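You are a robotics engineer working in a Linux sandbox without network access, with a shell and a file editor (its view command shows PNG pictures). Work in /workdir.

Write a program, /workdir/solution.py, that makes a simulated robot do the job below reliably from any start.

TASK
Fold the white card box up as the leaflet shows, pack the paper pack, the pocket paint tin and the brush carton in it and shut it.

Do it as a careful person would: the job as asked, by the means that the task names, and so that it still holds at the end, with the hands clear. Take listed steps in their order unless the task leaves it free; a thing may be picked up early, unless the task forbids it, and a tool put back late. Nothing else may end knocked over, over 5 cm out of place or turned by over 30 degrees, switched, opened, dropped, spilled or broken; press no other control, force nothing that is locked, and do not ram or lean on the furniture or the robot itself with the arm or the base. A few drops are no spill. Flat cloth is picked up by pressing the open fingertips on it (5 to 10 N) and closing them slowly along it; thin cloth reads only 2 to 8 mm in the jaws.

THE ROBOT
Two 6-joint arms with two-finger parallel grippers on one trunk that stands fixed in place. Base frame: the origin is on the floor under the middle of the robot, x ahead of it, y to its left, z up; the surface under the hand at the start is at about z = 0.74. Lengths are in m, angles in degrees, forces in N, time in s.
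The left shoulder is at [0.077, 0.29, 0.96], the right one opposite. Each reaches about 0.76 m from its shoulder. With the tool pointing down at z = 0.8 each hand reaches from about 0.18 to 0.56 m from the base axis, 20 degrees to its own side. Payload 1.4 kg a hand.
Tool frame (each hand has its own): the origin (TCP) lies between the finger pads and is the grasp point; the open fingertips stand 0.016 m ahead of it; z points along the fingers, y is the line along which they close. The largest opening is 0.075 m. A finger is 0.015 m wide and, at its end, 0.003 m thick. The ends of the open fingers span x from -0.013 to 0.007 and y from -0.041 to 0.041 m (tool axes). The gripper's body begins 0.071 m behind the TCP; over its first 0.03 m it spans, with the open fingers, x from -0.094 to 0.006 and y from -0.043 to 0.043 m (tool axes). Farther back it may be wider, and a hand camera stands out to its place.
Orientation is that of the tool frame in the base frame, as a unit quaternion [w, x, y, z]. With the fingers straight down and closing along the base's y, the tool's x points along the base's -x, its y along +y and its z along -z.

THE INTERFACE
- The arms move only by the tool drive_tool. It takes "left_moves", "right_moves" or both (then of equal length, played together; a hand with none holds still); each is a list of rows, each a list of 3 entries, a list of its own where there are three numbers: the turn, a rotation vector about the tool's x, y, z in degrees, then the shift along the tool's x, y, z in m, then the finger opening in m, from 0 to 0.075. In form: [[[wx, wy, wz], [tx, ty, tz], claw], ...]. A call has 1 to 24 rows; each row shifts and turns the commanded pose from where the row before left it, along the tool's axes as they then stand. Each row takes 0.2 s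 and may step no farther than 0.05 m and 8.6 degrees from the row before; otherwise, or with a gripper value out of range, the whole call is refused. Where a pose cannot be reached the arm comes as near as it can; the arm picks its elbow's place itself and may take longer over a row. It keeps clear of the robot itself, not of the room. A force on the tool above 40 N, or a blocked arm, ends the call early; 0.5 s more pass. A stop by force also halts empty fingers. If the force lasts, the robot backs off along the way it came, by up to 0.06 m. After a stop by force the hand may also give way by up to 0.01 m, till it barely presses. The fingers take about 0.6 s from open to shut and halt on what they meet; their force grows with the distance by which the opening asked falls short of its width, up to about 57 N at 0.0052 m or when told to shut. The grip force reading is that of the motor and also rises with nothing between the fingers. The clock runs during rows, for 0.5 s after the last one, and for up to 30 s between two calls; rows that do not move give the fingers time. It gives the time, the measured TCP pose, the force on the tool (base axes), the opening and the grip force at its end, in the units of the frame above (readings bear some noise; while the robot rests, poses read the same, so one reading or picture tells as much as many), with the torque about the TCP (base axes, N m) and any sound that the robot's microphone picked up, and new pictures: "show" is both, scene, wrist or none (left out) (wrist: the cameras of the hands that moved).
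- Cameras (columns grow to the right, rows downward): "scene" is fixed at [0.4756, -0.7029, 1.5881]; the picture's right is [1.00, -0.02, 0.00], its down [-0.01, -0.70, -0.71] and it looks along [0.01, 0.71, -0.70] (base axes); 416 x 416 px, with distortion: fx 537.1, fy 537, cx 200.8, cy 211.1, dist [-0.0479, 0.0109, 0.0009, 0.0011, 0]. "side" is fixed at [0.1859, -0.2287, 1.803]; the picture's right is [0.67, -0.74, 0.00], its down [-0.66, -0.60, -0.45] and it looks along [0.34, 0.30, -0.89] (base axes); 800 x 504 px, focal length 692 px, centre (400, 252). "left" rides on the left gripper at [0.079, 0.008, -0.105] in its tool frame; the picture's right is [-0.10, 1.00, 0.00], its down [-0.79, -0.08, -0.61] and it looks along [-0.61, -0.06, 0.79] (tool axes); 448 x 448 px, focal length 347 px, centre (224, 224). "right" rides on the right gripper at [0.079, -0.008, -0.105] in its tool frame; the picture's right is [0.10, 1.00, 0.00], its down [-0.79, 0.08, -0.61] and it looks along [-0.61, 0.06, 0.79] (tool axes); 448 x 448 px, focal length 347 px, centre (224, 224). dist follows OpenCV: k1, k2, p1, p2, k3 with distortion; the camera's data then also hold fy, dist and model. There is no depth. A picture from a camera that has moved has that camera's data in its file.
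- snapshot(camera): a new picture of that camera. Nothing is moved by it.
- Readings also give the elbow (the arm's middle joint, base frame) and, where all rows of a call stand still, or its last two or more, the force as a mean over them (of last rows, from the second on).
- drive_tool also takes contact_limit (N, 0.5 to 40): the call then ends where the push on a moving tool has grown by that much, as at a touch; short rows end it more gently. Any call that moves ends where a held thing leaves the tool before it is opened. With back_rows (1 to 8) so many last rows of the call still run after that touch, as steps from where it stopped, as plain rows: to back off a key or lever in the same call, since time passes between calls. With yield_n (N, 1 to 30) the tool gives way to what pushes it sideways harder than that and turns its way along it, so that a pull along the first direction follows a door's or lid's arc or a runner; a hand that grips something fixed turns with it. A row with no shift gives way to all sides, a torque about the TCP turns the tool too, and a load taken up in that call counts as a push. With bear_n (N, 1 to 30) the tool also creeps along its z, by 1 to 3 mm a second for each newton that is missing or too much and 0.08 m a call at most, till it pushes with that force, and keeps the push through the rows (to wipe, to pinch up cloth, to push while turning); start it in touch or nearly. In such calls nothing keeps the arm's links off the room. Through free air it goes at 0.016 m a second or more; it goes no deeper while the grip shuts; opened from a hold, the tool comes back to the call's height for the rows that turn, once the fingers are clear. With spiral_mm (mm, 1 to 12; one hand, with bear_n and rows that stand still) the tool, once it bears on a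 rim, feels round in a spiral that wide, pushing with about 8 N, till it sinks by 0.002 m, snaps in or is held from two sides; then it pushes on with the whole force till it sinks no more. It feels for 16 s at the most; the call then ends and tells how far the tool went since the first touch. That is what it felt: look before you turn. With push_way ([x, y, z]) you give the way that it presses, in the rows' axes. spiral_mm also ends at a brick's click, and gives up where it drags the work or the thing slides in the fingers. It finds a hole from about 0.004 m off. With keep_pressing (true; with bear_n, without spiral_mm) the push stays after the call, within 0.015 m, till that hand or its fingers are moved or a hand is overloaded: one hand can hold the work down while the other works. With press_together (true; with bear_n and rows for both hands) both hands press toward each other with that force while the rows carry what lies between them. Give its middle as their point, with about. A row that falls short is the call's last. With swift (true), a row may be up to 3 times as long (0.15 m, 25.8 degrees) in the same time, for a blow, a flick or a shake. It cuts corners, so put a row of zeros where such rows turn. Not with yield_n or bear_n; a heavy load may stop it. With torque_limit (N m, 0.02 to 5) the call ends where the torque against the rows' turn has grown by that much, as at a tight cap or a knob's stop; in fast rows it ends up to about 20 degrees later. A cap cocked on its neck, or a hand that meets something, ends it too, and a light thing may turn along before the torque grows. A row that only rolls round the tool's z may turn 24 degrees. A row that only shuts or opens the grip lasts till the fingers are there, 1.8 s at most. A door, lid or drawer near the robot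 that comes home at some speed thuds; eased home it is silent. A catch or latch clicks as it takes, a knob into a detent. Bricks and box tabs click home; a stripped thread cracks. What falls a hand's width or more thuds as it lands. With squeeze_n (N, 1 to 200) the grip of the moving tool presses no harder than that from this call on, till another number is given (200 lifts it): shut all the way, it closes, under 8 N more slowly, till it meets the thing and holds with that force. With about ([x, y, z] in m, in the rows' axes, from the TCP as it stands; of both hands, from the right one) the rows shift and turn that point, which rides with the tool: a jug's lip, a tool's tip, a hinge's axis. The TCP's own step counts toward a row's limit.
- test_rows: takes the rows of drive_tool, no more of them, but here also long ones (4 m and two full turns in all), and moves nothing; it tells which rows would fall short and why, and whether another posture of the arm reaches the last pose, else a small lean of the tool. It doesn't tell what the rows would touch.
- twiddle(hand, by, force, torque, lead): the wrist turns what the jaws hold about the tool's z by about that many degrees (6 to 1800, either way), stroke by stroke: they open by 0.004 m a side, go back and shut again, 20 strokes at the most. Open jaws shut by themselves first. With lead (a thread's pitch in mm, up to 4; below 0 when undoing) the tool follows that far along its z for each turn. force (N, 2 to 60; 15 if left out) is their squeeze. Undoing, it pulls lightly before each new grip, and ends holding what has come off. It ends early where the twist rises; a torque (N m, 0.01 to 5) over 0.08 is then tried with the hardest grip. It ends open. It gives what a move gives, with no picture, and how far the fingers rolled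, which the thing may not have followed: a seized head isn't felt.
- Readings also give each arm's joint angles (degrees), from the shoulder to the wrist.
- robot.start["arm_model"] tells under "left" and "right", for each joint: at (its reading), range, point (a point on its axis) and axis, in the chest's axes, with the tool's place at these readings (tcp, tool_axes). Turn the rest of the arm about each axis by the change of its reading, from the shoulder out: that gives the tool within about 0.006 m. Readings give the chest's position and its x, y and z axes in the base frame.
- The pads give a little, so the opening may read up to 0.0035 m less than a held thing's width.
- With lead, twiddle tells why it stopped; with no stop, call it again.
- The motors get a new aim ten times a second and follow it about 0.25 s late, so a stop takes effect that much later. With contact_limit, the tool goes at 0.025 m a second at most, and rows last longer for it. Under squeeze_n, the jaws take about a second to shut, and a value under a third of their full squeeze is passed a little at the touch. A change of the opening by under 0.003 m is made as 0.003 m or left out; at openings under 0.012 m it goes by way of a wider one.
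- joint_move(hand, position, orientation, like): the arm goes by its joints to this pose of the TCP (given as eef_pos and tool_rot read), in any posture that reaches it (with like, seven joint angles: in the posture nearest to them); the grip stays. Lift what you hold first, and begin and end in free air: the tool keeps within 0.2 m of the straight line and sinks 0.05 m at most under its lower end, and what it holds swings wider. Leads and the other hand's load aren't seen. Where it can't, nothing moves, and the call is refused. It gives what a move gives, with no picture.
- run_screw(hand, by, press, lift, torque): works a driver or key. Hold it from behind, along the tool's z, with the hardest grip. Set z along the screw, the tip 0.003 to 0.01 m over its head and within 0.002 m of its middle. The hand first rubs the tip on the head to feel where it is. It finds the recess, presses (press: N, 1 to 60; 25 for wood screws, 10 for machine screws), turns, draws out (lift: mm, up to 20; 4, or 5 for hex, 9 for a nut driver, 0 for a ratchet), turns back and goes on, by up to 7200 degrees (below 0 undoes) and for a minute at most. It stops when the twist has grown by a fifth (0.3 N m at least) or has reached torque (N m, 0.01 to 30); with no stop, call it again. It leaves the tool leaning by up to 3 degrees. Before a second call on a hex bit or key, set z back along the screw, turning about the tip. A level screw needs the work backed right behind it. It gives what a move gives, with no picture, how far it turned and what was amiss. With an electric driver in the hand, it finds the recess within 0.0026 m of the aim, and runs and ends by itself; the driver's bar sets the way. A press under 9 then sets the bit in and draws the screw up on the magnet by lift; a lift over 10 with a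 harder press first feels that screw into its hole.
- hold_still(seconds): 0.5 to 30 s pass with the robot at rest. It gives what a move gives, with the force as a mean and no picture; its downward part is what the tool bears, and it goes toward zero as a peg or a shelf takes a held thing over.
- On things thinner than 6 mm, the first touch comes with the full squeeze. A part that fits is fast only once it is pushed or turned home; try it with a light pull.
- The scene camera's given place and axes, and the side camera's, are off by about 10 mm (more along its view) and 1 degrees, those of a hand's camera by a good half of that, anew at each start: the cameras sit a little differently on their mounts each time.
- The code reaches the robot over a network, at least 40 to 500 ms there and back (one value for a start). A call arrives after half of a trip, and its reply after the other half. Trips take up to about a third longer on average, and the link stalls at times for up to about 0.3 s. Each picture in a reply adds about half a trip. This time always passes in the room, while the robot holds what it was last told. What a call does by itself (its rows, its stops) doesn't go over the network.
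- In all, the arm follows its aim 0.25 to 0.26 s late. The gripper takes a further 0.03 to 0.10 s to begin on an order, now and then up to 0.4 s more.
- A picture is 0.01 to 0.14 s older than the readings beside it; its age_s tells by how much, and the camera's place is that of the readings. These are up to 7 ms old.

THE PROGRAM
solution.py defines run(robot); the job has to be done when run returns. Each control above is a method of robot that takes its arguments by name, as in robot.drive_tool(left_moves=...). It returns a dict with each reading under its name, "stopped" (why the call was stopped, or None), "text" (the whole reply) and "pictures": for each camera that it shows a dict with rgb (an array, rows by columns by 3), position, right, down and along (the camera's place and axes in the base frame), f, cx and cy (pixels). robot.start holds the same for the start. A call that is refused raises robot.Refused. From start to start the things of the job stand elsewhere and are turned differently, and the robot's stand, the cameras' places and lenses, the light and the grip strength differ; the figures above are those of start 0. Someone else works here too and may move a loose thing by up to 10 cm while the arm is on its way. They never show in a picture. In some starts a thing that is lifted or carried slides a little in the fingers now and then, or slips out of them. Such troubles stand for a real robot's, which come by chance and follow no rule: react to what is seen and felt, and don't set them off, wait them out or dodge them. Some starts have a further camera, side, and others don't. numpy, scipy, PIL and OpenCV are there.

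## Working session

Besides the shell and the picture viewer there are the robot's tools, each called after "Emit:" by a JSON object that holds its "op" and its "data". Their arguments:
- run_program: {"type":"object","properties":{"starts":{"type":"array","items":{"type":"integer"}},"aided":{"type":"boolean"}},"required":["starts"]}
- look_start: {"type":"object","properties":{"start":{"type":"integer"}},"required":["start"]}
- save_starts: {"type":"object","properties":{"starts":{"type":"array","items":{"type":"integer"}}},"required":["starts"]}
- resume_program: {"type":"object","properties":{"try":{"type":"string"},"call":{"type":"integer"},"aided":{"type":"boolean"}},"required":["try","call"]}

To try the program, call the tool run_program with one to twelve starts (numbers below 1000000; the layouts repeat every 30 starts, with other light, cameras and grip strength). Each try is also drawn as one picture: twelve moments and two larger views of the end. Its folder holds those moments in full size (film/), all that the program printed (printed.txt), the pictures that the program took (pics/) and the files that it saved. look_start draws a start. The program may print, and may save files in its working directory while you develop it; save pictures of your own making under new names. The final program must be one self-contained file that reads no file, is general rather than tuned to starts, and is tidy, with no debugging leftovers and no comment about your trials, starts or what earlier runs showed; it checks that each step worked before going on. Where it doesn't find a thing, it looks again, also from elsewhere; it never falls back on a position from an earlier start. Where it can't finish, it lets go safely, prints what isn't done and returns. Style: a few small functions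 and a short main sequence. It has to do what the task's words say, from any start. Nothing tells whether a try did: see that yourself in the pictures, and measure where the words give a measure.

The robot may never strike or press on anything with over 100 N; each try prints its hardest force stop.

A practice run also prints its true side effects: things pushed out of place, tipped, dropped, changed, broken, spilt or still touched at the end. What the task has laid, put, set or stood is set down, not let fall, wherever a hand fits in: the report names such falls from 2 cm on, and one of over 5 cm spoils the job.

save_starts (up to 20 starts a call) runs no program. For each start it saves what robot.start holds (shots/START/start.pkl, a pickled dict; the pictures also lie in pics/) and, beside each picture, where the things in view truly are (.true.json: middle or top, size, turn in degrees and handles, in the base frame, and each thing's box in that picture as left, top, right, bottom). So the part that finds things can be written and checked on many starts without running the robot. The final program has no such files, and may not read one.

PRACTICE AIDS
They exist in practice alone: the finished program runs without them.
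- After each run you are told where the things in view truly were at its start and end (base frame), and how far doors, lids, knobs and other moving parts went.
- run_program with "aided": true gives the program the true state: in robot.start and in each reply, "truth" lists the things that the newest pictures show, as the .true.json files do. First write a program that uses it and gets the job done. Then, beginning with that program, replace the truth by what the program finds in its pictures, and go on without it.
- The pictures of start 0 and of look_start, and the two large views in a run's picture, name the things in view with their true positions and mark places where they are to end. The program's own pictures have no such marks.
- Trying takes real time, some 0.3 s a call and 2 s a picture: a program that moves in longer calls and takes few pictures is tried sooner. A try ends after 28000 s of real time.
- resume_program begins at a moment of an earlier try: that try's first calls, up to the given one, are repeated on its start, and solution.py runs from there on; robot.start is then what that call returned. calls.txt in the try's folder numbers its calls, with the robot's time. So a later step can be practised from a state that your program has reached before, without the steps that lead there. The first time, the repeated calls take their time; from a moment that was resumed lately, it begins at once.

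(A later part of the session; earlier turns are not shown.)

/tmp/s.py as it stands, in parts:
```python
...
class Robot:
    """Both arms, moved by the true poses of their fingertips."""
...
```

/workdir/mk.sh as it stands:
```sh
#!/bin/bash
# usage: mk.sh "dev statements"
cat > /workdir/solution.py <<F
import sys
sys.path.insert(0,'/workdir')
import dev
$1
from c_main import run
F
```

```bash
cd /workdir && grep -v " push \|^      " runs/147_start330/log.txt | cut -c1-160; cat > t_tip.py <<'F'
import c_main,c_lid,dev,t_trace4
from c_lid import *
rl=c_lid.raise_lid
def first(bot): c_lid.raise_lid=again
def again(bot): bot.tracing=0;rl(bot)
c_lid.raise_lid=first
f=Robot.follow
def follow(self,paths,*a,**k):
    if not hasattr(self,'skipped'): self.skipped=1;return True
    return f(self,paths,*a,**k)
Robot.follow=follow
F
./mk.sh "dev.RESUME=('142_start330',607);dev.UNTIL='shut';dev.STEP=[];dev.GO=1;dev.SPOIL=['wedge'];import t_tip"
```

```text
== shut the box t=1160 real=5 saved at 607
610 l [ 16.   6. 110.] aim [ 20.   6. 111.] F [-0.  1. -1.] g75 back 90 lid 54 flap 59 LW 94 RW 90 LB 90 RB 94 | 6 -12 -1 t0
613 l [15. 63. 68.] aim [20. 64. 69.] F [ 1.  1. -1.] g75 back 90 lid 52 flap 59 LW 94 RW 90 LB? 90 RB 94 | 6 -12 -1 t0
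616 l [14. 54. 58.] aim [20. 55. 59.] F [ 1. -1. -1.] g60 back 90 lid 60 flap 59 LW 94 RW 90 LB? 90 RB 94 | 6 -12 -1 t0
617 notch l(14,54,57)F(1,-1,-1)g60 r(10,-119,119)F(-2,-4,3)g0 flap=59 lid=60 LB=90 | 6 -12 -1 t0
saved at 617
   lid 151.5 1.5638747
622 l [13. 53. 56.] aim [20. 55. 59.] F [ 0. -0. -0.] g60 back 90 lid 63 flap 72 LW 94 RW 90 LB? 90 RB? 94 | 6 -12 -1 t0
625 l [13. 52. 55.] aim [20. 55. 59.] F [ 0. -1. -0.] g60 back 87 lid 69 flap 85 LW 94 RW 90 LB? 90 RB? 94 | 6 -12 -1 t0
628 l [13. 53. 55.] aim [20. 55. 59.] F [ 0. -1. -1.] g60 back 86 lid 70 flap 100 LW 94 RW 90 LB 90 RB? 94 | 6 -12 -1 t0
631 l [13. 53. 55.] aim [20. 55. 59.] F [ 0. -1. -1.] g60 back 86 lid 70 flap 106 LW 94 RW 90 LB 90 RB? 94 | 6 -12 -1 t0
634 l [13. 52. 49.] aim [20. 51. 49.] F [  1.  -2. -13.] g57 back 87 lid 87 flap 100 LW 94 RW 90 LB? 89 RB? 94 | 6 -12 -1 t0
634 down l(13,52,49)F(1,-2,-13)g57 r(1,-66,57)F(-0,3,2)g0 flap=100 lid=87 | 6 -12 -1 t0
638 l [12. 54. 44.] aim [20. 52. 47.] F [ -0.   2. -11.] g57 back 88 lid 95 flap 85 LW 94 RW 90 LB? 89 RB? 94 | 6 -11 -1 t0
638 pressed l(12,54,44)F(-0,2,-11)g57 r(11,-119,100)F(-3,-5,4)g0 flap=85 lid=95 | 6 -11 -1 t0
641 l [16. 61. 52.] aim [20. 60. 53.] F [0. 0. 2.] g72 back 88 lid 94 flap 86 LW 94 RW 90 LB? 89 RB? 94 | 6 -11 -1 t0
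644 l [ 19. 159. 120.] aim [ 20. 160. 120.] F [-1.  1.  4.] g72 back 88 lid 94 flap 86 LW 94 RW 90 LB? 89 RB? 94 | 6 -11 -1 t0
647 l [-202.  312.  231.] aim [-202.  311.  230.] F [-1. -0. -3.] g75 back 88 lid 94 flap 86 LW 94 RW 90 LB? 89 RB? 94 | 6 -11 -1 t0
   showing 0.0
   fit 253 92 89
   fit 253 92 89
652 see back 92/88 lid 89/94 at 403 160 0  | 5 -12 -1 t0
== stop t=1208 real=70 saved at 652
656 l [-44.  15.  82.] aim [-42.  14.  80.] F [ 1. -1. -6.] g75 back 88 lid 94 flap 86 LW 94 RW 90 LB 91 RB? 94 | 5 -12 -1 t0
658 see L 93/90 at 403 160 0  | 5 -12 -1 t0
661 l [-67.  14.  50.] aim [-61.  14.  28.] F [  4.  -6. -21.] g74 back 91 lid 92 flap 88 LW 94 RW 90 LB 91 RB? 94 | 5 -12 -1 t0
  STOP 662 stopped in row 3 (left hand): the force on the tool passed its limit at 40 N (the readings are from after the 
664 l [-63.   7.  51.] aim [-63.   7.  51.] F [  4.  -9. -32.] g14 back 88 lid 95 flap 85 LW 94 RW 90 LB 91 RB? 94 | 30 -16 -2 t0
667 l [-62.   7.  51.] aim [-64.   7.  51.] F [-0.  0.  0.] g2 back 88 lid 95 flap 85 LW 94 RW 90 LB 91 RB? 94 | 27 -15 -1 t0
667 pinched 23 gf57 l(-62,7,51)F(-0,0,0)g2  | 27 -15 -1 t0
  STOP 668 stopped in row 5 (left hand): the held thing left the tool; the commanded pose is now the measured one
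671 l [-55.  41.  52.] aim [-55.  45.  51.] F [-0.  2.  2.] g0 back 88 lid 95 flap 85 LW 94 RW 90 LB 90 RB? 94 | 27 -12 -3 t0
673 l [-55.  41.  52.] aim [-55.  45.  51.] F [-0.  2.  2.] g0 back 88 lid 95 flap 85 LW 94 RW 90 LB 90 RB? 94 | 27 -12 -3 t0
673 carried l(-55,41,52)F(-0,2,2)g0  | 27 -12 -3 t0
676 l [-65.   6.  83.] aim [-64.   7.  85.] F [-1.  2.  6.] g75 back 88 lid 95 flap 85 LW 94 RW 90 LB 90 RB? 94 | 36 -53 -4 t0
678 see L 93/92 at 444 158 -4  | 4 -14 -1 t0
682 l [-43.  14.  79.] aim [-42.  14.  80.] F [-1.  0. -0.] g75 back 88 lid 95 flap 85 LW 94 RW? 90 LB 90 RB? 94 | 4 -14 -1 t0
684 see L 94/92 at 444 158 -4  | 4 -14 -1 t0
687 l [-65.  12.  50.] aim [-60.  14.  28.] F [  3.  -5. -18.] g74 back 90 lid 92 flap 88 LW 94 RW 90 LB 90 RB? 94 | 4 -14 -1 t0
  STOP 688 stopped in row 5 (left hand): the held thing left the tool; the commanded pose is now the measured one
691 l [-60.   6.  51.] aim [-87.  14.  28.] F [ -0.  -1. -11.] g0 back 88 lid 95 flap 85 LW 94 RW 90 LB 90 RB? 94 | 32 -21 -2 t0
693 l [-60.   6.  51.] aim [-87.  14.  28.] F [ -0.  -1. -11.] g0 back 88 lid 95 flap 85 LW 94 RW 90 LB 90 RB? 94 | 32 -21 -2 t0
696 l [-60.   6.  51.] aim [-87.  14.  28.] F [ -0.  -1. -11.] g0 back 88 lid 95 flap 85 LW 94 RW 90 LB 90 RB? 94 | 32 -21 -2 t0
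696 pinched 23 gf44 l(-60,6,51)F(-0,-1,-11)g0  | 32 -21 -2 t0
699 l [-88.  15.  82.] aim [-87.  14.  85.] F [-0.  1.  4.] g75 back 88 lid 95 flap 85 LW 93 RW 90 LB 90 RB? 94 | 43 -23 -2 t0
703 l [-43.  14.  79.] aim [-42.  14.  80.] F [-0.  1.  2.] g75 back 88 lid 95 flap 85 LW 93 RW 90 LB 90 RB? 94 | 43 -23 -2 t0
705 see L 93/92 at 483 150 -4  | 4 -15 -2 t0
708 l [-65.  13.  49.] aim [-61.  14.  28.] F [  3.  -3. -14.] g74 back 90 lid 92 flap 88 LW 93 RW 90 LB 90 RB? 94 | 4 -15 -2 t0
711 l [-62.  10.  50.] aim [-87.  14.  28.] F [  0.  -2. -10.] g2 back 88 lid 95 flap 85 LW 91 RW? 90 LB 89 RB? 94 | 29 -20 -3 t0
714 l [-62.  10.  50.] aim [-87.  14.  28.] F [  0.  -2. -10.] g2 back 88 lid 95 flap 85 LW 91 RW? 90 LB 89 RB? 94 | 29 -20 -3 t0
714 pinched 23 gf57 l(-62,10,50)F(0,-2,-10)g2 LW=91 | 29 -20 -3 t0
717 l [-129.   39.   44.] aim [-162.   50.   28.] F [-2.  3. -1.] g2 back 88 lid 95 flap 85 LW 88 RW 90 LB 89 RB? 94 | -37 21 2 t40
717 carried l(-129,39,44)F(-2,3,-1)g2 LW=88 | -37 21 2 t40
720 l [-88.  15.  83.] aim [-87.  14.  85.] F [-0.  2.  7.] g75 back 88 lid 95 flap 85 LW 88 RW 90 LB 89 RB? 94 | 57 -26 -3 t0
722 see L 91/90 at 464 186 -2  | 5 -15 -2 t0
725 l [-43.  14.  79.] aim [-42.  14.  80.] F [-1.  1.  4.] g75 back 88 lid 95 flap 85 LW 88 RW? 90 LB 89 RB? 94 | 5 -15 -2 t0
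727 see L 94/90 at 464 186 -2  | 5 -15 -2 t0
730 l [-65.  10.  51.] aim [-60.  14.  28.] F [  3.  -4. -13.] g74 back 90 lid 92 flap 88 LW 88 RW 90 LB 91 RB? 94 | 5 -15 -2 t0
733 l [-71.   6.  52.] aim [-87.  14.  28.] F [  1.  -2. -10.] g1 back 88 lid 95 flap 85 LW 88 RW 90 LB 90 RB? 94 | 19 -20 -3 t0
736 l [-71.   6.  52.] aim [-87.  14.  28.] F [  1.  -2. -10.] g1 back 88 lid 95 flap 85 LW 88 RW 90 LB 90 RB? 94 | 19 -20 -3 t0
736 pinched 23 gf56 l(-71,6,52)F(1,-2,-10)g1  | 19 -20 -3 t0
  STOP 737 stopped in row 9 (left hand): the held thing left the tool; the commanded pose is now the measured one
740 l [-135.   18.   31.] aim [-140.   20.   28.] F [-1.  1.  0.] g0 back 88 lid 95 flap 85 LW 88 RW 90 LB 90 RB? 94 | -8 -17 -1 t0
742 l [-135.   18.   31.] aim [-140.   20.   28.] F [-1.  1.  0.] g0 back 88 lid 95 flap 85 LW 88 RW 90 LB 90 RB? 94 | -8 -17 -1 t0
742 carried l(-135,18,31)F(-1,1,0)g0  | -8 -17 -1 t0
745 l [-88.  12.  84.] aim [-87.  14.  85.] F [-1.  2.  3.] g75 back 88 lid 95 flap 85 LW 88 RW 90 LB 90 RB? 94 | 49 -30 -4 t0
747 see L 37/90 at 457 182 -4  | 4 -15 -1 t0
751 l [-99.  14.  79.] aim [-99.  14.  80.] F [-0.  0. -1.] g75 back 88 lid 95 flap 85 LW 88 RW? 90 LB 90 RB? 94 | 4 -15 -1 t0
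753 see L 93/90 at 457 182 -4  | 4 -15 -1 t0
756 l [-66.  11.  50.] aim [-61.  14.  28.] F [  3.  -3. -15.] g74 back 90 lid 92 flap 88 LW 88 RW? 90 LB 90 RB? 94 | 4 -15 -1 t0
759 l [-61.   7.  51.] aim [-87.  14.  28.] F [  1.  -3. -12.] g0 back 88 lid 95 flap 85 LW 88 RW 90 LB 90 RB? 94 | 29 -21 -2 t0
762 l [-61.   7.  51.] aim [-87.  14.  28.] F [  1.  -3. -12.] g0 back 88 lid 95 flap 85 LW 88 RW 90 LB 90 RB? 94 | 29 -21 -2 t0
762 pinched 23 gf41 l(-61,7,51)F(1,-3,-12)g0  | 29 -21 -2 t0
765 l [-88.  10.  83.] aim [-87.  14.  85.] F [-0.  1.  3.] g75 back 88 lid 95 flap 85 LW 88 RW 90 LB 90 RB? 94 | 42 -26 -3 t0
768 l [-43.  11.  80.] aim [-42.  14.  80.] F [-1.  1.  2.] g75 back 88 lid 95 flap 85 LW 88 RW 90 LB 90 RB? 94 | 42 -26 -3 t0
770 see L 93/91 at 495 172 -6  | 4 -16 -1 t0
773 l [-64.  12.  49.] aim [-61.  14.  28.] F [  3.  -3. -15.] g75 back 90 lid 92 flap 88 LW 88 RW 90 LB 90 RB? 94 | 4 -16 -1 t0
776 l [-66.  10.  51.] aim [-87.  14.  28.] F [  1.  -2. -11.] g0 back 88 lid 95 flap 85 LW 88 RW 90 LB 90 RB? 94 | 24 -20 -2 t0
779 l [-66.  10.  51.] aim [-87.  14.  28.] F [  1.  -2. -11.] g0 back 88 lid 95 flap 85 LW 88 RW? 90 LB 90 RB? 94 | 24 -20 -2 t0
779 pinched 23 gf44 l(-66,10,51)F(1,-2,-11)g0  | 24 -20 -2 t0
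782 l [-87.  14.  82.] aim [-87.  14.  85.] F [-1.  1.  4.] g75 back 88 lid 95 flap 85 LW 88 RW? 90 LB 90 RB? 94 | 41 -25 -3 t0
785 l [-42.  15.  79.] aim [-42.  14.  80.] F [-0.  1.  1.] g75 back 88 lid 95 flap 85 LW 88 RW? 90 LB 90 RB? 94 | 41 -25 -3 t0
787 see L 93/91 at 532 164 -8  | 4 -17 -1 t0
790 l [-65.  14.  49.] aim [-61.  14.  28.] F [  3.  -2. -12.] g75 back 90 lid 93 flap 87 LW 88 RW? 90 LB 90 RB? 94 | 4 -17 -1 t0
793 l [-65.  12.  49.] aim [-87.  14.  28.] F [-0. -1. -7.] g2 back 88 lid 95 flap 85 LW 88 RW? 90 LB 90 RB? 94 | 25 -23 -2 t0
796 l [-65.  12.  49.] aim [-87.  14.  28.] F [ 0. -1. -8.] g2 back 88 lid 95 flap 85 LW 88 RW? 90 LB 89 RB? 94 | 25 -23 -1 t0
796 pinched 23 gf57 l(-65,12,49)F(0,-1,-8)g2  | 25 -23 -1 t0
  STOP 797 stopped in row 15 (left hand): the held thing left the tool; the commanded pose is now the measured one
800 l [-205.   21.   32.] aim [-211.   21.   28.] F [-1. -0.  0.] g0 back 88 lid 95 flap 85 LW 88 RW? 90 LB 89 RB? 94 | -84 10 9 t0
802 l [-205.   21.   32.] aim [-211.   21.   28.] F [-1. -0.  0.] g0 back 88 lid 95 flap 85 LW 88 RW? 90 LB 89 RB? 94 | -84 10 9 t0
802 carried l(-205,21,32)F(-1,-0,0)g0  | -84 10 9 t0
805 l [-87.  14.  83.] aim [-87.  14.  85.] F [-1.  2.  7.] g75 back 88 lid 95 flap 85 LW 88 RW? 90 LB 90 RB? 94 | 48 -28 -2 t0
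807 see L 34/90 at 455 184 -2  | 5 -15 -1 t0
811 l [-99.  14.  78.] aim [-99.  14.  80.] F [-1. -0.  1.] g75 back 88 lid 95 flap 85 LW 88 RW? 90 LB 90 RB? 94 | 5 -15 -1 t0
813 see L 42/90 at 455 184 -2  | 5 -15 -1 t0
816 l [-107.   13.   51.] aim [-100.   14.   28.] F [  4.  -6. -22.] g74 back 90 lid 92 flap 88 LW 88 RW? 90 LB 90 RB? 94 | 5 -15 -1 t0
819 l [-85.  12.  51.] aim [-87.  14.  46.] F [-0. -0. -2.] g2 back 88 lid 95 flap 85 LW 88 RW? 90 LB 90 RB? 94 | 5 -15 -0 t0
822 l [-85.  13.  51.] aim [-87.  14.  45.] F [-0. -0. -2.] g2 back 88 lid 95 flap 85 LW 88 RW? 90 LB 90 RB? 94 | 5 -15 -0 t0
822 pinched 5 gf57 l(-85,13,51)F(-0,-0,-2)g2  | 5 -15 -0 t0
825 l [-134.   20.   51.] aim [-150.   24.   45.] F [-1.  0. -2.] g2 back 88 lid 95 flap 85 LW 88 RW 90 LB 90 RB? 94 | -42 -5 -0 t0
825 carried l(-134,20,51)F(-1,0,-2)g2  | -42 -5 -0 t0
828 l [-87.  12.  84.] aim [-87.  14.  85.] F [-0.  2.  5.] g75 back 88 lid 95 flap 85 LW 88 RW 90 LB 90 RB? 94 | 38 -19 -1 t0
830 see L 68/90 at 425 192 -1  | 5 -14 -1 t0
833 l [-42.  15.  78.] aim [-42.  14.  80.] F [-0.  1.  2.] g75 back 88 lid 95 flap 85 LW 88 RW 90 LB 90 RB? 94 | 5 -14 -1 t0
835 see L 94/90 at 425 193 -1  | 5 -15 -1 t0
838 l [-65.  14.  50.] aim [-60.  14.  28.] F [  4.  -5. -21.] g74 back 90 lid 92 flap 88 LW 88 RW 90 LB 90 RB? 94 | 5 -15 -2 t0
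841 l [-66.   9.  50.] aim [-87.  14.  28.] F [  2.  -3. -17.] g2 back 88 lid 95 flap 85 LW 88 RW 90 LB 90 RB? 94 | 24 -17 -2 t0
844 l [-66.   9.  50.] aim [-87.  14.  28.] F [  2.  -3. -17.] g2 back 88 lid 95 flap 85 LW 88 RW 90 LB 90 RB? 94 | 24 -17 -2 t0
844 pinched 23 gf57 l(-66,9,50)F(2,-3,-17)g2  | 24 -17 -2 t0
847 l [-67.  10.  50.] aim [-100.   18.   28.] F [  0.  -1. -11.] g2 back 88 lid 95 flap 85 LW 88 RW 90 LB 90 RB? 94 | 24 -17 -2 t0
847 carried l(-67,10,50)F(0,-1,-11)g2  | 24 -17 -2 t0
850 l [-86.  16.  83.] aim [-87.  14.  85.] F [-0.  2.  5.] g75 back 88 lid 95 flap 85 LW 88 RW 90 LB 90 RB? 94 | 49 -24 -4 t0
852 see L 77/91 at 456 188 -4  | 5 -15 -1 t0
Trouble: the box does not stay in place
855 l [-131.   18.   84.] aim [-131.   16.   85.] F [-0.  1.  5.] g75 back 88 lid 95 flap 85 LW 88 RW 90 LB 90 RB? 94 | 5 -15 -1 t0
858 l [-132.   18.   99.] aim [-132.   16.  100.] F [-0.  2.  5.] g75 back 88 lid 95 flap 85 LW 88 RW 90 LB 90 RB? 94 | 5 -15 -1 t0
861 l [-276.  267.  229.] aim [-273.  265.  230.] F [0. 1. 6.] g75 back 88 lid 95 flap? 85 LW 88 RW? 90 LB 90 RB? 94 | 5 -15 -1 t0
865 l [-277.  267.  229.] aim [-273.  265.  230.] F [1. 0. 6.] g75 back 88 lid 95 flap? 85 LW 88 RW? 90 LB 90 RB? 94 | 5 -15 -1 t0
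869 l [-460.  300.  232.] aim [-457.  299.  230.] F [-0.  0.  3.] g75 back? 88 lid? 95 flap? 85 LW? 88 RW? 90 LB? 90 RB? 94 | 5 -15 -1 t0
874 l [-275.  266.  229.] aim [-273.  265.  230.] F [0. 0. 5.] g75 back 88 lid 95 flap? 85 LW 88 RW? 90 LB 90 RB? 94 | 5 -15 -1 t0
874 see at 456 188 -4  | 5 -15 -1 t0
877 l [-45.  14.  79.] aim [-42.  14.  80.] F [ 1. -1. -6.] g75 back 88 lid 95 flap 85 LW 88 RW 90 LB 90 RB? 94 | 5 -15 -1 t0
879 see L 94/91 at 456 188 -4  | 5 -15 -1 t0
882 l [-65.  11.  50.] aim [-60.  14.  28.] F [  3.  -4. -16.] g74 back 90 lid 92 flap 88 LW 88 RW 90 LB 90 RB? 94 | 5 -15 -1 t0
885 l [-60.   6.  50.] aim [-87.  14.  28.] F [  1.  -2. -12.] g2 back 88 lid 95 flap 85 LW 89 RW 90 LB 90 RB? 94 | 31 -22 -1 t0
888 l [-60.   6.  50.] aim [-87.  14.  28.] F [  1.  -2. -12.] g2 back 88 lid 95 flap 85 LW 89 RW? 90 LB 90 RB? 94 | 31 -22 -1 t0
888 pinched 23 gf57 l(-60,6,50)F(1,-2,-12)g2  | 31 -22 -1 t0
  STOP 889 stopped in row 7 (left hand): the held thing left the tool; the commanded pose is now the measured one
892 l [-122.   11.   34.] aim [-132.   16.   28.] F [-1.  0. -4.] g0 back 88 lid 95 flap 85 LW 88 RW 90 LB 89 RB? 94 | -24 -14 -0 t51
894 l [-122.   11.   34.] aim [-132.   16.   28.] F [-1.  0. -4.] g0 back 88 lid 95 flap 85 LW 88 RW 90 LB 89 RB? 94 | -24 -14 -0 t51
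894 carried l(-122,11,34)F(-1,0,-4)g0  | -24 -14 -0 t51
897 l [-88.  12.  83.] aim [-87.  14.  85.] F [-0.  2.  5.] g75 back 88 lid 95 flap 85 LW 88 RW 90 LB 90 RB? 94 | 83 -30 -6 t0
899 see L 92/90 at 490 183 -5  | 5 -16 -2 t0
903 l [-43.  15.  78.] aim [-42.  14.  80.] F [-1.  1.  3.] g75 back 88 lid 95 flap 85 LW 88 RW 90 LB 90 RB? 94 | 5 -16 -2 t0
905 see L 94/90 at 490 183 -5  | 5 -16 -2 t0
908 l [-64.  15.  50.] aim [-60.  14.  28.] F [  3.  -2. -13.] g75 back 88 lid 95 flap 85 LW 88 RW 90 LB 90 RB? 94 | 5 -16 -2 t0
911 l [-82.  14.  37.] aim [-87.  14.  28.] F [ 1. -1. -4.] g0 back 88 lid 95 flap 85 LW 88 RW 89 LB 90 RB? 94 | 31 -20 -2 t0
914 l [-82.  14.  37.] aim [-87.  14.  28.] F [ 0. -1. -4.] g0 back 88 lid 95 flap 85 LW 88 RW 89 LB 90 RB? 94 | 31 -20 -2 t0
914 pinched 23 gf44 l(-82,14,37)F(0,-1,-4)g0  | 31 -20 -2 t0
917 l [-88.  14.  81.] aim [-87.  14.  85.] F [-0.  1.  4.] g75 back 88 lid 95 flap 85 LW 88 RW 89 LB 90 RB? 94 | 46 -25 -5 t0
920 l [-41.  15.  79.] aim [-42.  14.  80.] F [-0.  1.  1.] g75 back 88 lid 95 flap 85 LW 88 RW 89 LB 90 RB? 94 | 46 -25 -5 t0
922 see L 94/92 at 532 175 -8  | 4 -17 -2 t0
925 l [-63.  15.  49.] aim [-61.  14.  28.] F [  3.  -2. -12.] g75 back 88 lid 95 flap 85 LW 88 RW? 89 LB 90 RB? 94 | 4 -17 -2 t0
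928 l [-62.  13.  49.] aim [-87.  14.  28.] F [-0. -0. -7.] g2 back 88 lid 95 flap 85 LW 88 RW? 89 LB 89 RB? 94 | 28 -23 -2 t0
931 l [-63.  13.  49.] aim [-87.  14.  28.] F [-0. -0. -7.] g2 back 88 lid 95 flap 85 LW 88 RW? 89 LB 89 RB? 94 | 28 -23 -2 t0
931 pinched 23 gf57 l(-63,13,49)F(-0,-0,-7)g2  | 28 -23 -2 t0
  STOP 932 stopped in row 15 (left hand): the held thing left the tool; the commanded pose is now the measured one
935 l [-206.    7.   28.] aim [-210.    7.   28.] F [-0. -0.  0.] g0 back 88 lid 95 flap 85 LW 88 RW? 89 LB 89 RB? 94 | -36 4 10 t0
937 l [-206.    7.   28.] aim [-210.    7.   28.] F [-0. -0.  0.] g0 back 88 lid 95 flap 85 LW 88 RW? 89 LB 89 RB? 94 | -36 4 10 t0
< truncated lines 150-220 >
...4 | 14 -23 -3 t0
1103 l [-60.   2.  52.] aim [-87.  14.  28.] F [-1. -1. -8.] g1 back 88 lid 95 flap 85 LW 88 RW? 89 LB 89 RB? 94 | 32 -28 -4 t0
1106 l [-60.   2.  52.] aim [-87.  14.  28.] F [-1. -1. -8.] g1 back 88 lid 95 flap 85 LW 88 RW? 89 LB 89 RB? 94 | 32 -28 -4 t0
1106 pinched 23 gf56 l(-60,2,52)F(-1,-1,-8)g1  | 32 -28 -4 t0
  STOP 1107 stopped in row 7 (left hand): the held thing left the tool; the commanded pose is now the measured one
1110 l [-184.   24.   27.] aim [-180.   26.   28.] F [1. 1. 1.] g0 back 88 lid 95 flap 85 LW 88 RW? 89 LB 89 RB? 94 | 3 -22 -2 t0
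1112 l [-184.   24.   27.] aim [-180.   26.   28.] F [1. 1. 1.] g0 back 88 lid 95 flap 85 LW 88 RW? 89 LB 89 RB? 94 | 3 -22 -2 t0
1112 carried l(-184,24,27)F(1,1,1)g0 top=81 | 3 -22 -2 t0
1115 l [-87.  13.  83.] aim [-87.  14.  85.] F [-1.  3.  5.] g75 back 88 lid 95 flap 85 LW 88 RW? 89 LB 89 RB? 94 | 96 -37 -2 t0
1117 see L 66/90 at 503 176 -2  | 5 -16 -1 t0
1121 l [-41.  14.  78.] aim [-42.  14.  80.] F [-0.  0. -1.] g75 back 88 lid 95 flap 85 LW 88 RW? 89 LB 89 RB? 94 | 5 -16 -1 t0
1123 see L 94/90 at 503 176 -2  | 5 -16 -1 t0
1126 l [-65.  12.  50.] aim [-60.  14.  28.] F [  3.  -4. -14.] g74 back 90 lid 92 flap 88 LW 88 RW 89 LB 90 RB? 94 | 5 -16 -1 t0
1129 l [-64.   8.  51.] aim [-87.  14.  28.] F [  1.  -2. -10.] g0 back 88 lid 95 flap 85 LW 88 RW 89 LB 90 RB? 94 | 27 -20 -1 t0
1132 l [-64.   8.  51.] aim [-87.  14.  28.] F [  0.  -2. -10.] g0 back 88 lid 95 flap 85 LW 88 RW 89 LB 90 RB? 94 | 27 -20 -1 t0
1132 pinched 23 gf44 l(-64,8,51)F(0,-2,-10)g0  | 27 -20 -1 t0
1135 l [-87.  11.  83.] aim [-87.  14.  85.] F [-1.  1.  3.] g74 back 88 lid 95 flap 85 LW 88 RW 89 LB 90 RB? 94 | 44 -24 -2 t0
1138 l [-43.  12.  80.] aim [-42.  14.  80.] F [-1.  1.  2.] g74 back 88 lid 95 flap 85 LW 88 RW 89 LB 90 RB? 94 | 44 -24 -2 t0
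1140 see L 93/91 at 542 169 -3  | 5 -17 -1 t0
1143 l [-64.  13.  49.] aim [-61.  14.  28.] F [  3.  -3. -13.] g74 back 90 lid 93 flap 88 LW 88 RW? 89 LB 90 RB? 94 | 5 -17 -1 t0
1146 l [-69.  11.  50.] aim [-87.  14.  28.] F [ 1. -2. -9.] g2 back 88 lid 95 flap 85 LW 88 RW? 89 LB 90 RB? 94 | 21 -19 -2 t0
1149 l [-69.  11.  50.] aim [-87.  14.  28.] F [ 1. -2. -9.] g2 back 88 lid 95 flap 85 LW 88 RW? 89 LB 90 RB? 94 | 21 -19 -2 t0
1149 pinched 23 gf57 l(-69,11,50)F(1,-2,-9)g2 inner=98 | 21 -19 -2 t0
  STOP 1150 stopped in row 15 (left hand): the held thing left the tool; the commanded pose is now the measured one
1153 l [-213.   32.   30.] aim [-219.   32.   28.] F [-0. -0. -1.] g0 back 88 lid 95 flap 85 LW 88 RW? 89 LB 89 RB? 94 | -77 -2 -5 t0
1155 l [-213.   32.   30.] aim [-219.   32.   28.] F [-0. -0. -1.] g0 back 88 lid 95 flap 85 LW 88 RW? 89 LB 89 RB? 94 | -77 -2 -5 t0
1155 carried l(-213,32,30)F(-0,-0,-1)g0  | -77 -2 -5 t0
1158 l [-87.  14.  83.] aim [-87.  14.  85.] F [-1.  1.  6.] g75 back 88 lid 95 flap 85 LW 88 RW? 89 LB 89 RB? 94 | 53 -30 -7 t0
1160 see L 94/90 at 461 183 -7  | 4 -16 -1 t0
Trouble: the box does not stay in place
1163 l [-139.   14.   84.] aim [-138.   14.   85.] F [-0.  1.  5.] g75 back 88 lid 95 flap 85 LW 88 RW? 89 LB 89 RB? 94 | 4 -16 -1 t0
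1166 l [-139.   14.   98.] aim [-138.   14.  100.] F [-1.  1.  5.] g75 back 88 lid 95 flap 85 LW 88 RW? 89 LB 89 RB? 94 | 4 -16 -1 t0
1170 l [-294.  256.  228.] aim [-292.  255.  230.] F [0. 1. 7.] g75 back 88 lid 95 flap? 85 LW 88 RW? 89 LB 89 RB? 94 | 4 -16 -1 t0
1174 l [-294.  256.  229.] aim [-292.  255.  230.] F [1. 1. 6.] g75 back 88 lid 95 flap? 85 LW 88 RW? 89 LB 89 RB? 94 | 4 -16 -1 t0
1178 l [-478.  281.  232.] aim [-478.  281.  230.] F [-0.  0.  4.] g75 back? 88 lid? 95 flap? 85 LW? 88 RW? 89 LB? 89 RB? 94 | 4 -16 -1 t0
1183 l [-294.  256.  230.] aim [-292.  255.  230.] F [1. 0. 5.] g75 back 88 lid 95 flap? 85 LW 88 RW? 89 LB 89 RB? 94 | 4 -16 -1 t0
1183 see at 461 183 -7  | 4 -16 -1 t0
1186 l [-45.  15.  79.] aim [-42.  14.  80.] F [ 1. -2. -1.] g75 back 88 lid 95 flap 85 LW 88 RW? 89 LB 89 RB? 94 | 4 -16 -1 t0
1188 see L 94/90 at 461 183 -6  | 4 -16 -2 t0
1191 l [-64.  12.  52.] aim [-60.  14.  28.] F [  4.  -5. -13.] g74 back 90 lid 92 flap 88 LW 88 RW 89 LB 91 RB? 94 | 5 -16 -2 t0
1194 l [-61.   6.  52.] aim [-87.  14.  28.] F [-0. -1. -9.] g1 back 88 lid 95 flap 85 LW 88 RW 89 LB 89 RB? 94 | 30 -25 -2 t0
1197 l [-61.   6.  52.] aim [-87.  14.  28.] F [-0. -1. -9.] g1 back 88 lid 95 flap 85 LW 88 RW 89 LB 89 RB? 94 | 30 -25 -2 t0
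1197 pinched 23 gf57 l(-61,6,52)F(-0,-1,-9)g1  | 30 -25 -2 t0
  STOP 1198 stopped in row 8 (left hand): the held thing left the tool; the commanded pose is now the measured one
1201 l [-140.   12.   26.] aim [-138.   14.   28.] F [ 0.  0. -1.] g0 back 88 lid 95 flap 85 LW 88 RW 89 LB 89 RB? 94 | 6 -18 2 t0
1203 l [-140.   12.   26.] aim [-138.   14.   28.] F [ 0.  0. -1.] g0 back 88 lid 95 flap 85 LW 88 RW 89 LB 89 RB? 94 | 6 -18 2 t0
1203 carried l(-140,12,26)F(0,0,-1)g0  | 6 -18 2 t0
1206 l [-86.  12.  84.] aim [-87.  14.  85.] F [-0.  2.  3.] g75 back 88 lid 95 flap 85 LW 88 RW 89 LB 89 RB? 94 | 55 -32 -3 t0
1208 see L 32/90 at 462 180 -3  | 5 -15 -1 t0
1212 l [-100.   13.   79.] aim [-99.  14.  80.] F [-0.  0.  0.] g75 back 88 lid 95 flap 85 LW 88 RW? 89 LB 89 RB? 94 | 5 -15 -1 t0
1214 see L 32/90 at 462 180 -3  | 5 -15 -1 t0
1217 l [-102.    3.   51.] aim [-105.   14.   28.] F [  2.  -4. -13.] g75 back 90 lid 92 flap 88 LW 88 RW? 89 LB 91 RB? 94 | 14 -24 -1 t0
1220 l [-93.   8.  53.] aim [-87.  14.  53.] F [ 0. -0. -2.] g2 back 88 lid 93 flap 87 LW 88 RW? 89 LB 90 RB? 94 | -3 -19 -2 t0
1223 l [-93.   8.  53.] aim [-87.  14.  53.] F [ 0. -0. -2.] g2 back 88 lid 93 flap 87 LW 88 RW? 89 LB 90 RB? 94 | -3 -19 -2 t0
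1223 pinched -2 gf57 l(-93,8,53)F(0,-0,-2)g2  | -3 -19 -2 t0
1226 l [-154.   21.   53.] aim [-158.   24.   53.] F [-0.  1.  2.] g2 back 88 lid 93 flap 87 LW 88 RW 89 LB 90 RB? 94 | -63 2 1 t0
1226 carried l(-154,21,53)F(-0,1,2)g2  | -63 2 1 t0
1229 l [-88.  11.  85.] aim [-87.  14.  85.] F [-1.  3.  5.] g75 back 88 lid 94 flap 86 LW 88 RW 89 LB 90 RB? 94 | 34 -20 -5 t0
1231 see L 108/90 at 408 193 -5  | 18 -16 -1 t0
1234 l [-42.  13.  79.] aim [-42.  14.  80.] F [-0.  0. -0.] g75 back 88 lid 94 flap 86 LW 88 RW? 89 LB 90 RB? 94 | 18 -16 -1 t0
1236 see L 93/90 at 422 192 -5  | 4 -15 -1 t0
1239 l [-66.  11.  50.] aim [-60.  14.  28.] F [  4.  -5. -19.] g74 back 90 lid 92 flap 88 LW 88 RW? 89 LB 91 RB? 94 | 4 -15 -1 t0
1242 l [-62.   7.  51.] aim [-87.  14.  28.] F [  1.  -3. -14.] g0 back 88 lid 94 flap 86 LW 88 RW? 89 LB 90 RB? 94 | 27 -20 -2 t0
1245 l [-62.   7.  51.] aim [-87.  14.  28.] F [  1.  -3. -14.] g0 back 88 lid 94 flap 86 LW 88 RW? 89 LB 90 RB? 94 | 27 -20 -2 t0
1245 pinched 23 gf43 l(-62,7,51)F(1,-3,-14)g0  | 27 -20 -2 t0
1248 l [-87.   9.  83.] aim [-87.  14.  85.] F [-1.  2.  6.] g75 back 88 lid 95 flap 85 LW 88 RW? 89 LB 90 RB? 94 | 25 -20 -1 t0
1251 l [-43.  11.  80.] aim [-42.  14.  80.] F [-1.  1.  3.] g75 back 88 lid 95 flap 85 LW 88 RW? 89 LB 90 RB? 94 | 25 -20 -1 t0
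1253 see L 94/90 at 442 188 -5  | 5 -16 -1 t0
1256 l [-67.  12.  50.] aim [-60.  14.  28.] F [  4.  -4. -18.] g74 back 90 lid 92 flap 88 LW 88 RW? 89 LB 90 RB? 94 | 5 -16 -1 t0
1259 l [-63.   8.  51.] aim [-87.  14.  28.] F [  1.  -2. -14.] g0 back 88 lid 94 flap 86 LW 88 RW 89 LB 90 RB? 94 | 28 -21 -1 t0
1262 l [-63.   8.  51.] aim [-87.  14.  28.] F [  1.  -2. -13.] g0 back 88 lid 94 flap 86 LW 88 RW 89 LB 90 RB? 94 | 28 -21 -1 t0
1262 pinched 23 gf43 l(-63,8,51)F(1,-2,-13)g0  | 28 -21 -1 t0
1265 l [-88.  14.  82.] aim [-87.  14.  85.] F [-0.  1.  4.] g75 back 88 lid 95 flap 85 LW 88 RW 89 LB 90 RB? 94 | 42 -26 -3 t0
1268 l [-43.  16.  78.] aim [-42.  14.  80.] F [-1.  1.  2.] g75 back 88 lid 95 flap 85 LW 88 RW? 89 LB 90 RB? 94 | 42 -26 -3 t0
1270 see L 93/91 at 479 178 -7  | 5 -16 -1 t0
1273 l [-66.  14.  49.] aim [-61.  14.  28.] F [  3.  -3. -15.] g74 back 90 lid 92 flap 88 LW 88 RW? 89 LB 90 RB? 94 | 5 -16 -1 t0
1276 l [-63.  10.  49.] aim [-87.  14.  28.] F [ 0. -1. -9.] g2 back 88 lid 95 flap 85 LW 88 RW? 89 LB 90 RB? 94 | 26 -21 -1 t0
1279 l [-64.  10.  49.] aim [-87.  14.  28.] F [ 0. -1. -9.] g2 back 88 lid 95 flap 85 LW 88 RW? 89 LB 90 RB? 94 | 26 -21 -1 t0
1279 pinched 23 gf57 l(-64,10,49)F(0,-1,-9)g2  | 26 -21 -1 t0
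  STOP 1280 stopped in row 9 (left hand): the held thing left the tool; the commanded pose is now the measured one
1283 l [-155.   17.   29.] aim [-157.   17.   28.] F [-1.  0.  0.] g0 back 88 lid 95 flap 85 LW 88 RW? 89 LB 90 RB? 94 | -29 -2 10 t0
1285 l [-155.   17.   29.] aim [-157.   17.   28.] F [-1.  0.  0.] g0 back 88 lid 95 flap 85 LW 88 RW? 89 LB 90 RB? 94 | -29 -2 10 t0
1285 carried l(-155,17,29)F(-1,0,0)g0  | -29 -2 10 t0
1288 l [-88.  15.  82.] aim [-87.  14.  85.] F [-1.  1.  5.] g75 back 88 lid 95 flap 85 LW 88 RW? 89 LB 90 RB? 94 | 49 -26 0 t0
1290 see L 35/90 at 455 186 1  | 6 -15 -2 t0
1294 l [-100.   14.   79.] aim [-99.  14.  80.] F [-0. -0.  0.] g75 back 88 lid 95 flap 85 LW 88 RW? 89 LB 90 RB? 94 | 6 -15 -2 t0
1296 see L 44/90 at 455 186 1  | 6 -15 -2 t0
1299 l [-106.   13.   51.] aim [-99.  14.  28.] F [  3.  -6. -21.] g74 back 90 lid 92 flap 88 LW 88 RW? 89 LB 90 RB? 94 | 6 -16 -2 t0
1302 l [-83.  12.  51.] aim [-87.  14.  44.] F [-0.  0. -1.] g2 back 88 lid 95 flap 85 LW 88 RW? 89 LB 90 RB? 94 | 7 -16 -1 t0
1305 l [-83.  12.  51.] aim [-87.  14.  44.] F [-0. -0. -2.] g2 back 88 lid 95 flap 85 LW 88 RW? 89 LB 90 RB? 94 | 7 -16 -1 t0
1305 pinched 7 gf57 l(-83,12,51)F(-0,-0,-2)g2  | 7 -16 -1 t0
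1308 l [-130.   21.   51.] aim [-150.   29.   44.] F [-1.  1. -1.] g2 back 88 lid 95 flap 85 LW 88 RW? 89 LB 90 RB? 94 | -38 -10 -3 t0
1308 carried l(-130,21,51)F(-1,1,-1)g2  | -38 -10 -3 t0
1311 l [-88.  11.  84.] aim [-87.  14.  85.] F [-0.  2.  6.] g75 back 88 lid 95 flap 85 LW 88 RW 89 LB 90 RB? 94 | 38 -23 -2 t0
1313 see L 66/90 at 425 189 -2  | 5 -15 -1 t0
1316 l [-43.  15.  78.] aim [-42.  14.  80.] F [-0.  1.  2.] g75 back 88 lid 95 flap 85 LW 88 RW 89 LB 90 RB? 94 | 5 -15 -1 t0
1318 see L 94/90 at 425 189 -2  | 5 -15 -1 t0
1321 l [-66.  13.  50.] aim [-60.  14.  28.] F [  4.  -5. -20.] g74 back 90 lid 92 flap 88 LW 88 RW 89 LB 90 RB? 94 | 5 -15 -1 t0
1324 l [-63.   9.  51.] aim [-87.  14.  28.] F [  2.  -3. -16.] g0 back 88 lid 94 flap 85 LW 88 RW 89 LB 90 RB? 94 | 26 -19 -2 t0
1327 l [-63.   9.  51.] aim [-87.  14.  28.] F [  2.  -3. -16.] g0 back 88 lid 94 flap 85 LW 88 RW 89 LB 90 RB? 94 | 26 -19 -2 t0
1327 pinched 23 gf32 l(-63,9,51)F(2,-3,-16)g0  | 26 -19 -2 t0
1330 l [-86.  14.  83.] aim [-87.  14.  85.] F [-1.  1.  4.] g75 back 88 lid 95 flap 85 LW 88 RW 89 LB 90 RB? 94 | 23 -18 -1 t0
1333 l [-43.  15.  78.] aim [-42.  14.  80.] F [-0.  1.  3.] g75 back 88 lid 95 flap 85 LW 88 RW 89 LB 90 RB? 94 | 23 -18 -1 t0
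1335 see L 94/90 at 443 186 -2  | 5 -15 -1 t0
1338 l [-66.  13.  50.] aim [-60.  14.  28.] F [  4.  -4. -19.] g74 back 90 lid 92 flap 88 LW 88 RW? 89 LB 91 RB? 94 | 5 -15 -1 t0
1341 l [-63.  10.  51.] aim [-87.  14.  28.] F [  1.  -3. -14.] g0 back 88 lid 94 flap 86 LW 88 RW? 89 LB 90 RB? 94 | 26 -19 -2 t0
1344 l [-63.  10.  51.] aim [-87.  14.  28.] F [  1.  -3. -14.] g0 back 88 lid 94 flap 86 LW 88 RW 89 LB 90 RB? 94 | 26 -19 -2 t0
1344 pinched 23 gf41 l(-63,10,51)F(1,-3,-14)g0  | 26 -19 -2 t0
1347 l [-87.  15.  82.] aim [-87.  14.  85.] F [-1.  1.  4.] g75 back 88 lid 95 flap 85 LW 88 RW 89 LB 90 RB? 94 | 23 -18 -1 t0
1350 l [-42.  15.  78.] aim [-42.  14.  80.] F [-0.  1.  2.] g75 back 88 lid 95 flap 85 LW 88 RW? 89 LB 90 RB? 94 | 23 -18 -1 t0
1352 see L 94/90 at 461 183 -2  | 5 -15 -1 t0
1355 l [-66.  13.  50.] aim [-60.  14.  28.] F [  4.  -4. -17.] g74 back 90 lid 92 flap 88 LW 88 RW 89 LB 90 RB? 94 | 5 -16 -1 t0
1358 l [-64.   9.  50.] aim [-87.  14.  28.] F [  1.  -2. -12.] g2 back 88 lid 95 flap 85 LW 88 RW 89 LB 90 RB? 94 | 26 -19 -2 t0
1361 l [-64.   9.  50.] aim [-87.  14.  28.] F [  1.  -2. -12.] g2 back 88 lid 95 flap 85 LW 88 RW? 89 LB 90 RB? 94 | 26 -19 -2 t0
1361 pinched 23 gf57 l(-64,9,50)F(1,-2,-12)g2  | 26 -19 -2 t0
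  STOP 1362 stopped in row 9 (left hand): the held thing left the tool; the commanded pose is now the measured one
1365 l [-132.   24.   30.] aim [-137.   25.   28.] F [-1.  0.  0.] g0 back 88 lid 95 flap 85 LW 88 RW? 89 LB 90 RB? 94 | -2 -7 8 t0
1367 l [-132.   24.   30.] aim [-137.   25.   28.] F [-1.  0.  0.] g0 back 88 lid 95 flap 85 LW 88 RW? 89 LB 90 RB? 94 | -2 -7 8 t0
1367 carried l(-132,24,30)F(-1,0,0)g0  | -2 -7 8 t0
1370 l [-88.  14.  84.] aim [-87.  14.  85.] F [-0.  1.  6.] g75 back 88 lid 95 flap 85 LW 88 RW? 89 LB 90 RB? 94 | 55 -24 4 t0
1372 see L 91/91 at 461 188 5  | 6 -15 -2 t0
1376 l [-42.  13.  78.] aim [-42.  14.  80.] F [-1.  0.  1.] g75 back 88 lid 95 flap 85 LW 88 RW? 89 LB 90 RB? 94 | 6 -15 -2 t0
1378 see L 94/91 at 461 187 5  | 6 -14 -2 t0
1381 l [-65.  13.  50.] aim [-60.  14.  28.] F [  3.  -5. -16.] g74 back 90 lid 92 flap 88 LW 88 RW 89 LB 90 RB? 94 | 6 -14 -2 t0
1384 l [-62.   5.  51.] aim [-87.  14.  28.] F [  1.  -3. -14.] g0 back 88 lid 94 flap 86 LW 88 RW 89 LB 90 RB? 94 | 31 -19 -2 t0
1387 l [-62.   5.  51.] aim [-87.  14.  28.] F [  1.  -3. -14.] g0 back 88 lid 94 flap 86 LW 88 RW 89 LB 90 RB? 94 | 31 -19 -2 t0
1387 pinched 23 gf44 l(-62,5,51)F(1,-3,-14)g0  | 31 -19 -2 t0
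1390 l [-88.  10.  83.] aim [-87.  14.  85.] F [-0.  1.  2.] g75 back 88 lid 95 flap 85 LW 88 RW 89 LB 90 RB? 94 | 46 -22 -3 t0
1393 l [-42.  11.  80.] aim [-42.  14.  80.] F [-0.  1.  2.] g75 back 88 lid 95 flap 85 LW 88 RW 89 LB 90 RB? 94 | 46 -22 -3 t0
1395 see L 93/91 at 501 181 3  | 6 -16 -1 t0
1398 l [-65.  13.  49.] aim [-61.  14.  28.] F [  3.  -3. -14.] g74 back 90 lid 92 flap 88 LW 88 RW? 89 LB 90 RB? 94 | 6 -16 -1 t0
1401 l [-63.   9.  49.] aim [-87.  14.  28.] F [  0.  -2. -10.] g2 back 88 lid 95 flap 85 LW 88 RW? 89 LB 90 RB? 94 | 29 -18 -2 t0
1404 l [-63.   9.  49.] aim [-87.  14.  28.] F [  0.  -2. -10.] g2 back 88 lid 95 flap 85 LW 88 RW? 89 LB 90 RB? 94 | 29 -18 -2 t0
1404 pinched 23 gf57 l(-63,9,49)F(0,-2,-10)g2  | 29 -18 -2 t0
  STOP 1405 stopped in row 11 (left hand): the held thing left the tool; the commanded pose is now the measured one
1408 l [-162.   37.   33.] aim [-174.   42.   28.] F [-1.  1. -0.] g0 back 88 lid 95 flap 85 LW 88 RW 89 LB 89 RB? 94 | -64 -5 -5 t51
1410 l [-162.   37.   33.] aim [-174.   42.   28.] F [-1.  1. -0.] g0 back 88 lid 95 flap 85 LW 88 RW 89 LB 89 RB? 94 | -64 -5 -5 t51
1410 carried l(-162,37,33)F(-1,1,-0)g0  | -64 -5 -5 t51
1413 l [-87.  12.  83.] aim [-87.  14.  85.] F [-0.  2.  5.] g75 back 88 lid 95 flap 85 LW 88 RW 89 LB 89 RB? 94 | 64 -28 -5 t0
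1415 see L 73/90 RW 84/89 at 471 185 -4  | 5 -16 -2 t0
Trouble: the box does not stay in place
1418 l [-149.   15.   84.] aim [-148.   17.   85.] F [-0.  2.  5.] g75 back 88 lid 95 flap 85 LW 88 RW? 89 LB 89 RB? 94 | 5 -16 -2 t0
1421 l [-149.   15.   98.] aim [-148.   17.  100.] F [-0.  2.  5.] g75 back 88 lid 95 flap 85 LW 88 RW? 89 LB 89 RB? 94 | 5 -16 -2 t0
1425 l [-293.  264.  227.] aim [-292.  264.  230.] F [0. 1. 8.] g75 back 88 lid 95 flap? 85 LW 88 RW? 89 LB 89 RB? 94 | 5 -16 -2 t0
Not done: stop
```

Emit:
{"op": "resume_program", "data": {"try": "142_start330", "call": 607, "aided": true}}

```text
start 330: the program ran to its end; ended at 1867 s after 758 calls; force stops 2, the hardest at 40 N; side effects: none; picture: runs/148_start330/film.png
truly, at the start (base frame, m): white card box middle [0.475, 0.132, 0.741], turned 18.0 degrees; paper pack middle [0.602, -0.117, 0.748], turned 167.0 degrees; white card box inside top [0.474, 0.134, 0.743], turned 18.0 degrees; pocket paint tin middle [0.498, -0.129, 0.749], turned -110.0 degrees; brush carton middle [0.69, -0.189, 0.748], turned 177.0 degrees; white card box left back ear middle [0.337, 0.193, 0.741], turned to 0.0 degrees (shut 90.0, open 0.0); white card box left side middle [0.368, 0.097, 0.741], turned to 0.0 degrees (shut 90.0, open 0.0); white card box back wall middle [0.443, 0.229, 0.741], turned to -0.0 degrees (shut 90.0, open 0.0); white card box left lid wing middle [0.316, 0.292, 0.741], turned to 0.0 degrees (shut 90.0, open 0.0); white card box lid middle [0.413, 0.32, 0.741], turned to -0.0 degrees (shut 90.0, open 0.0); white card box left front ear middle [0.401, 0.0, 0.741], turned to -0.0 degrees (shut 90.0, open 0.0); white card box front wall middle [0.506,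 0.035, 0.741], turned to -0.0 degrees (shut 90.0, open 0.0); white card box right back ear middle [0.549, 0.263, 0.741], turned to 0.0 degrees (shut 90.0, open 0.0); white card box right side middle [0.581, 0.167, 0.741], turned to -0.0 degrees (shut 90.0, open 0.0); white card box wall top middle [0.515, 0.008, 0.741], turned to -0.0 degrees (shut 90.0, open 0.0); white card box inner wall middle [0.524, -0.018, 0.741], turned to -0.0 degrees (shut 90.0, open 0.0)
truly, at the end (base frame, m): white card box inside top [0.506, 0.159, 0.743], turned -10.0 degrees; brass thumb nut middle [0.419, 0.7, 0.746], turned -90.0 degrees; white card box left lid wing middle [0.425, 0.176, 0.769], turned to 88.0 degrees (shut 90.0, open 0.0); brass thumb nut middle [0.419, 0.76, 0.746], turned -90.0 degrees; white card box left side middle [0.42, 0.172, 0.767], turned to 89.6 degrees (shut 90.0, open 0.0); white card box back wall middle [0.519, 0.234, 0.767], turned to 87.6 degrees (shut 90.0, open 0.0)
truly, parts that move: white card box left back ear turns from 90 (shut) to 0 (open) degrees: 0 at the start, 0 to 91.5 on the way, 89.4 at the end; white card box left side turns from 90 (shut) to 0 (open) degrees: 0 at the start, 0 to 91.5 on the way, 89.6 at the end; white card box back wall turns from 90 (shut) to 0 (open) degrees: -0 at the start, -0 to 90.8 on the way, 87.6 at the end; white card box left lid wing turns from 90 (shut) to 0 (open) degrees: 0 at the start, 0 to 94.2 on the way, 88 at the end; white card box lid turns from 90 (shut) to 0 (open) degrees: -0 at the start, -0 to 95 on the way, 95 at the end; white card box left front ear turns from 90 (shut) to 0 (open) degrees: -0 at the start, -0 to 89.6 on the way, 89.6 at the end; white card box front wall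 turns from 90 (shut) to 0 (open) degrees: -0 at the start, -0 to 90 on the way, 89.6 at the end; white card box right back ear turns from 90 (shut) to 0 (open) degrees: 0 at the start, 0 to 98.8 on the way, 95.1 at the end
```

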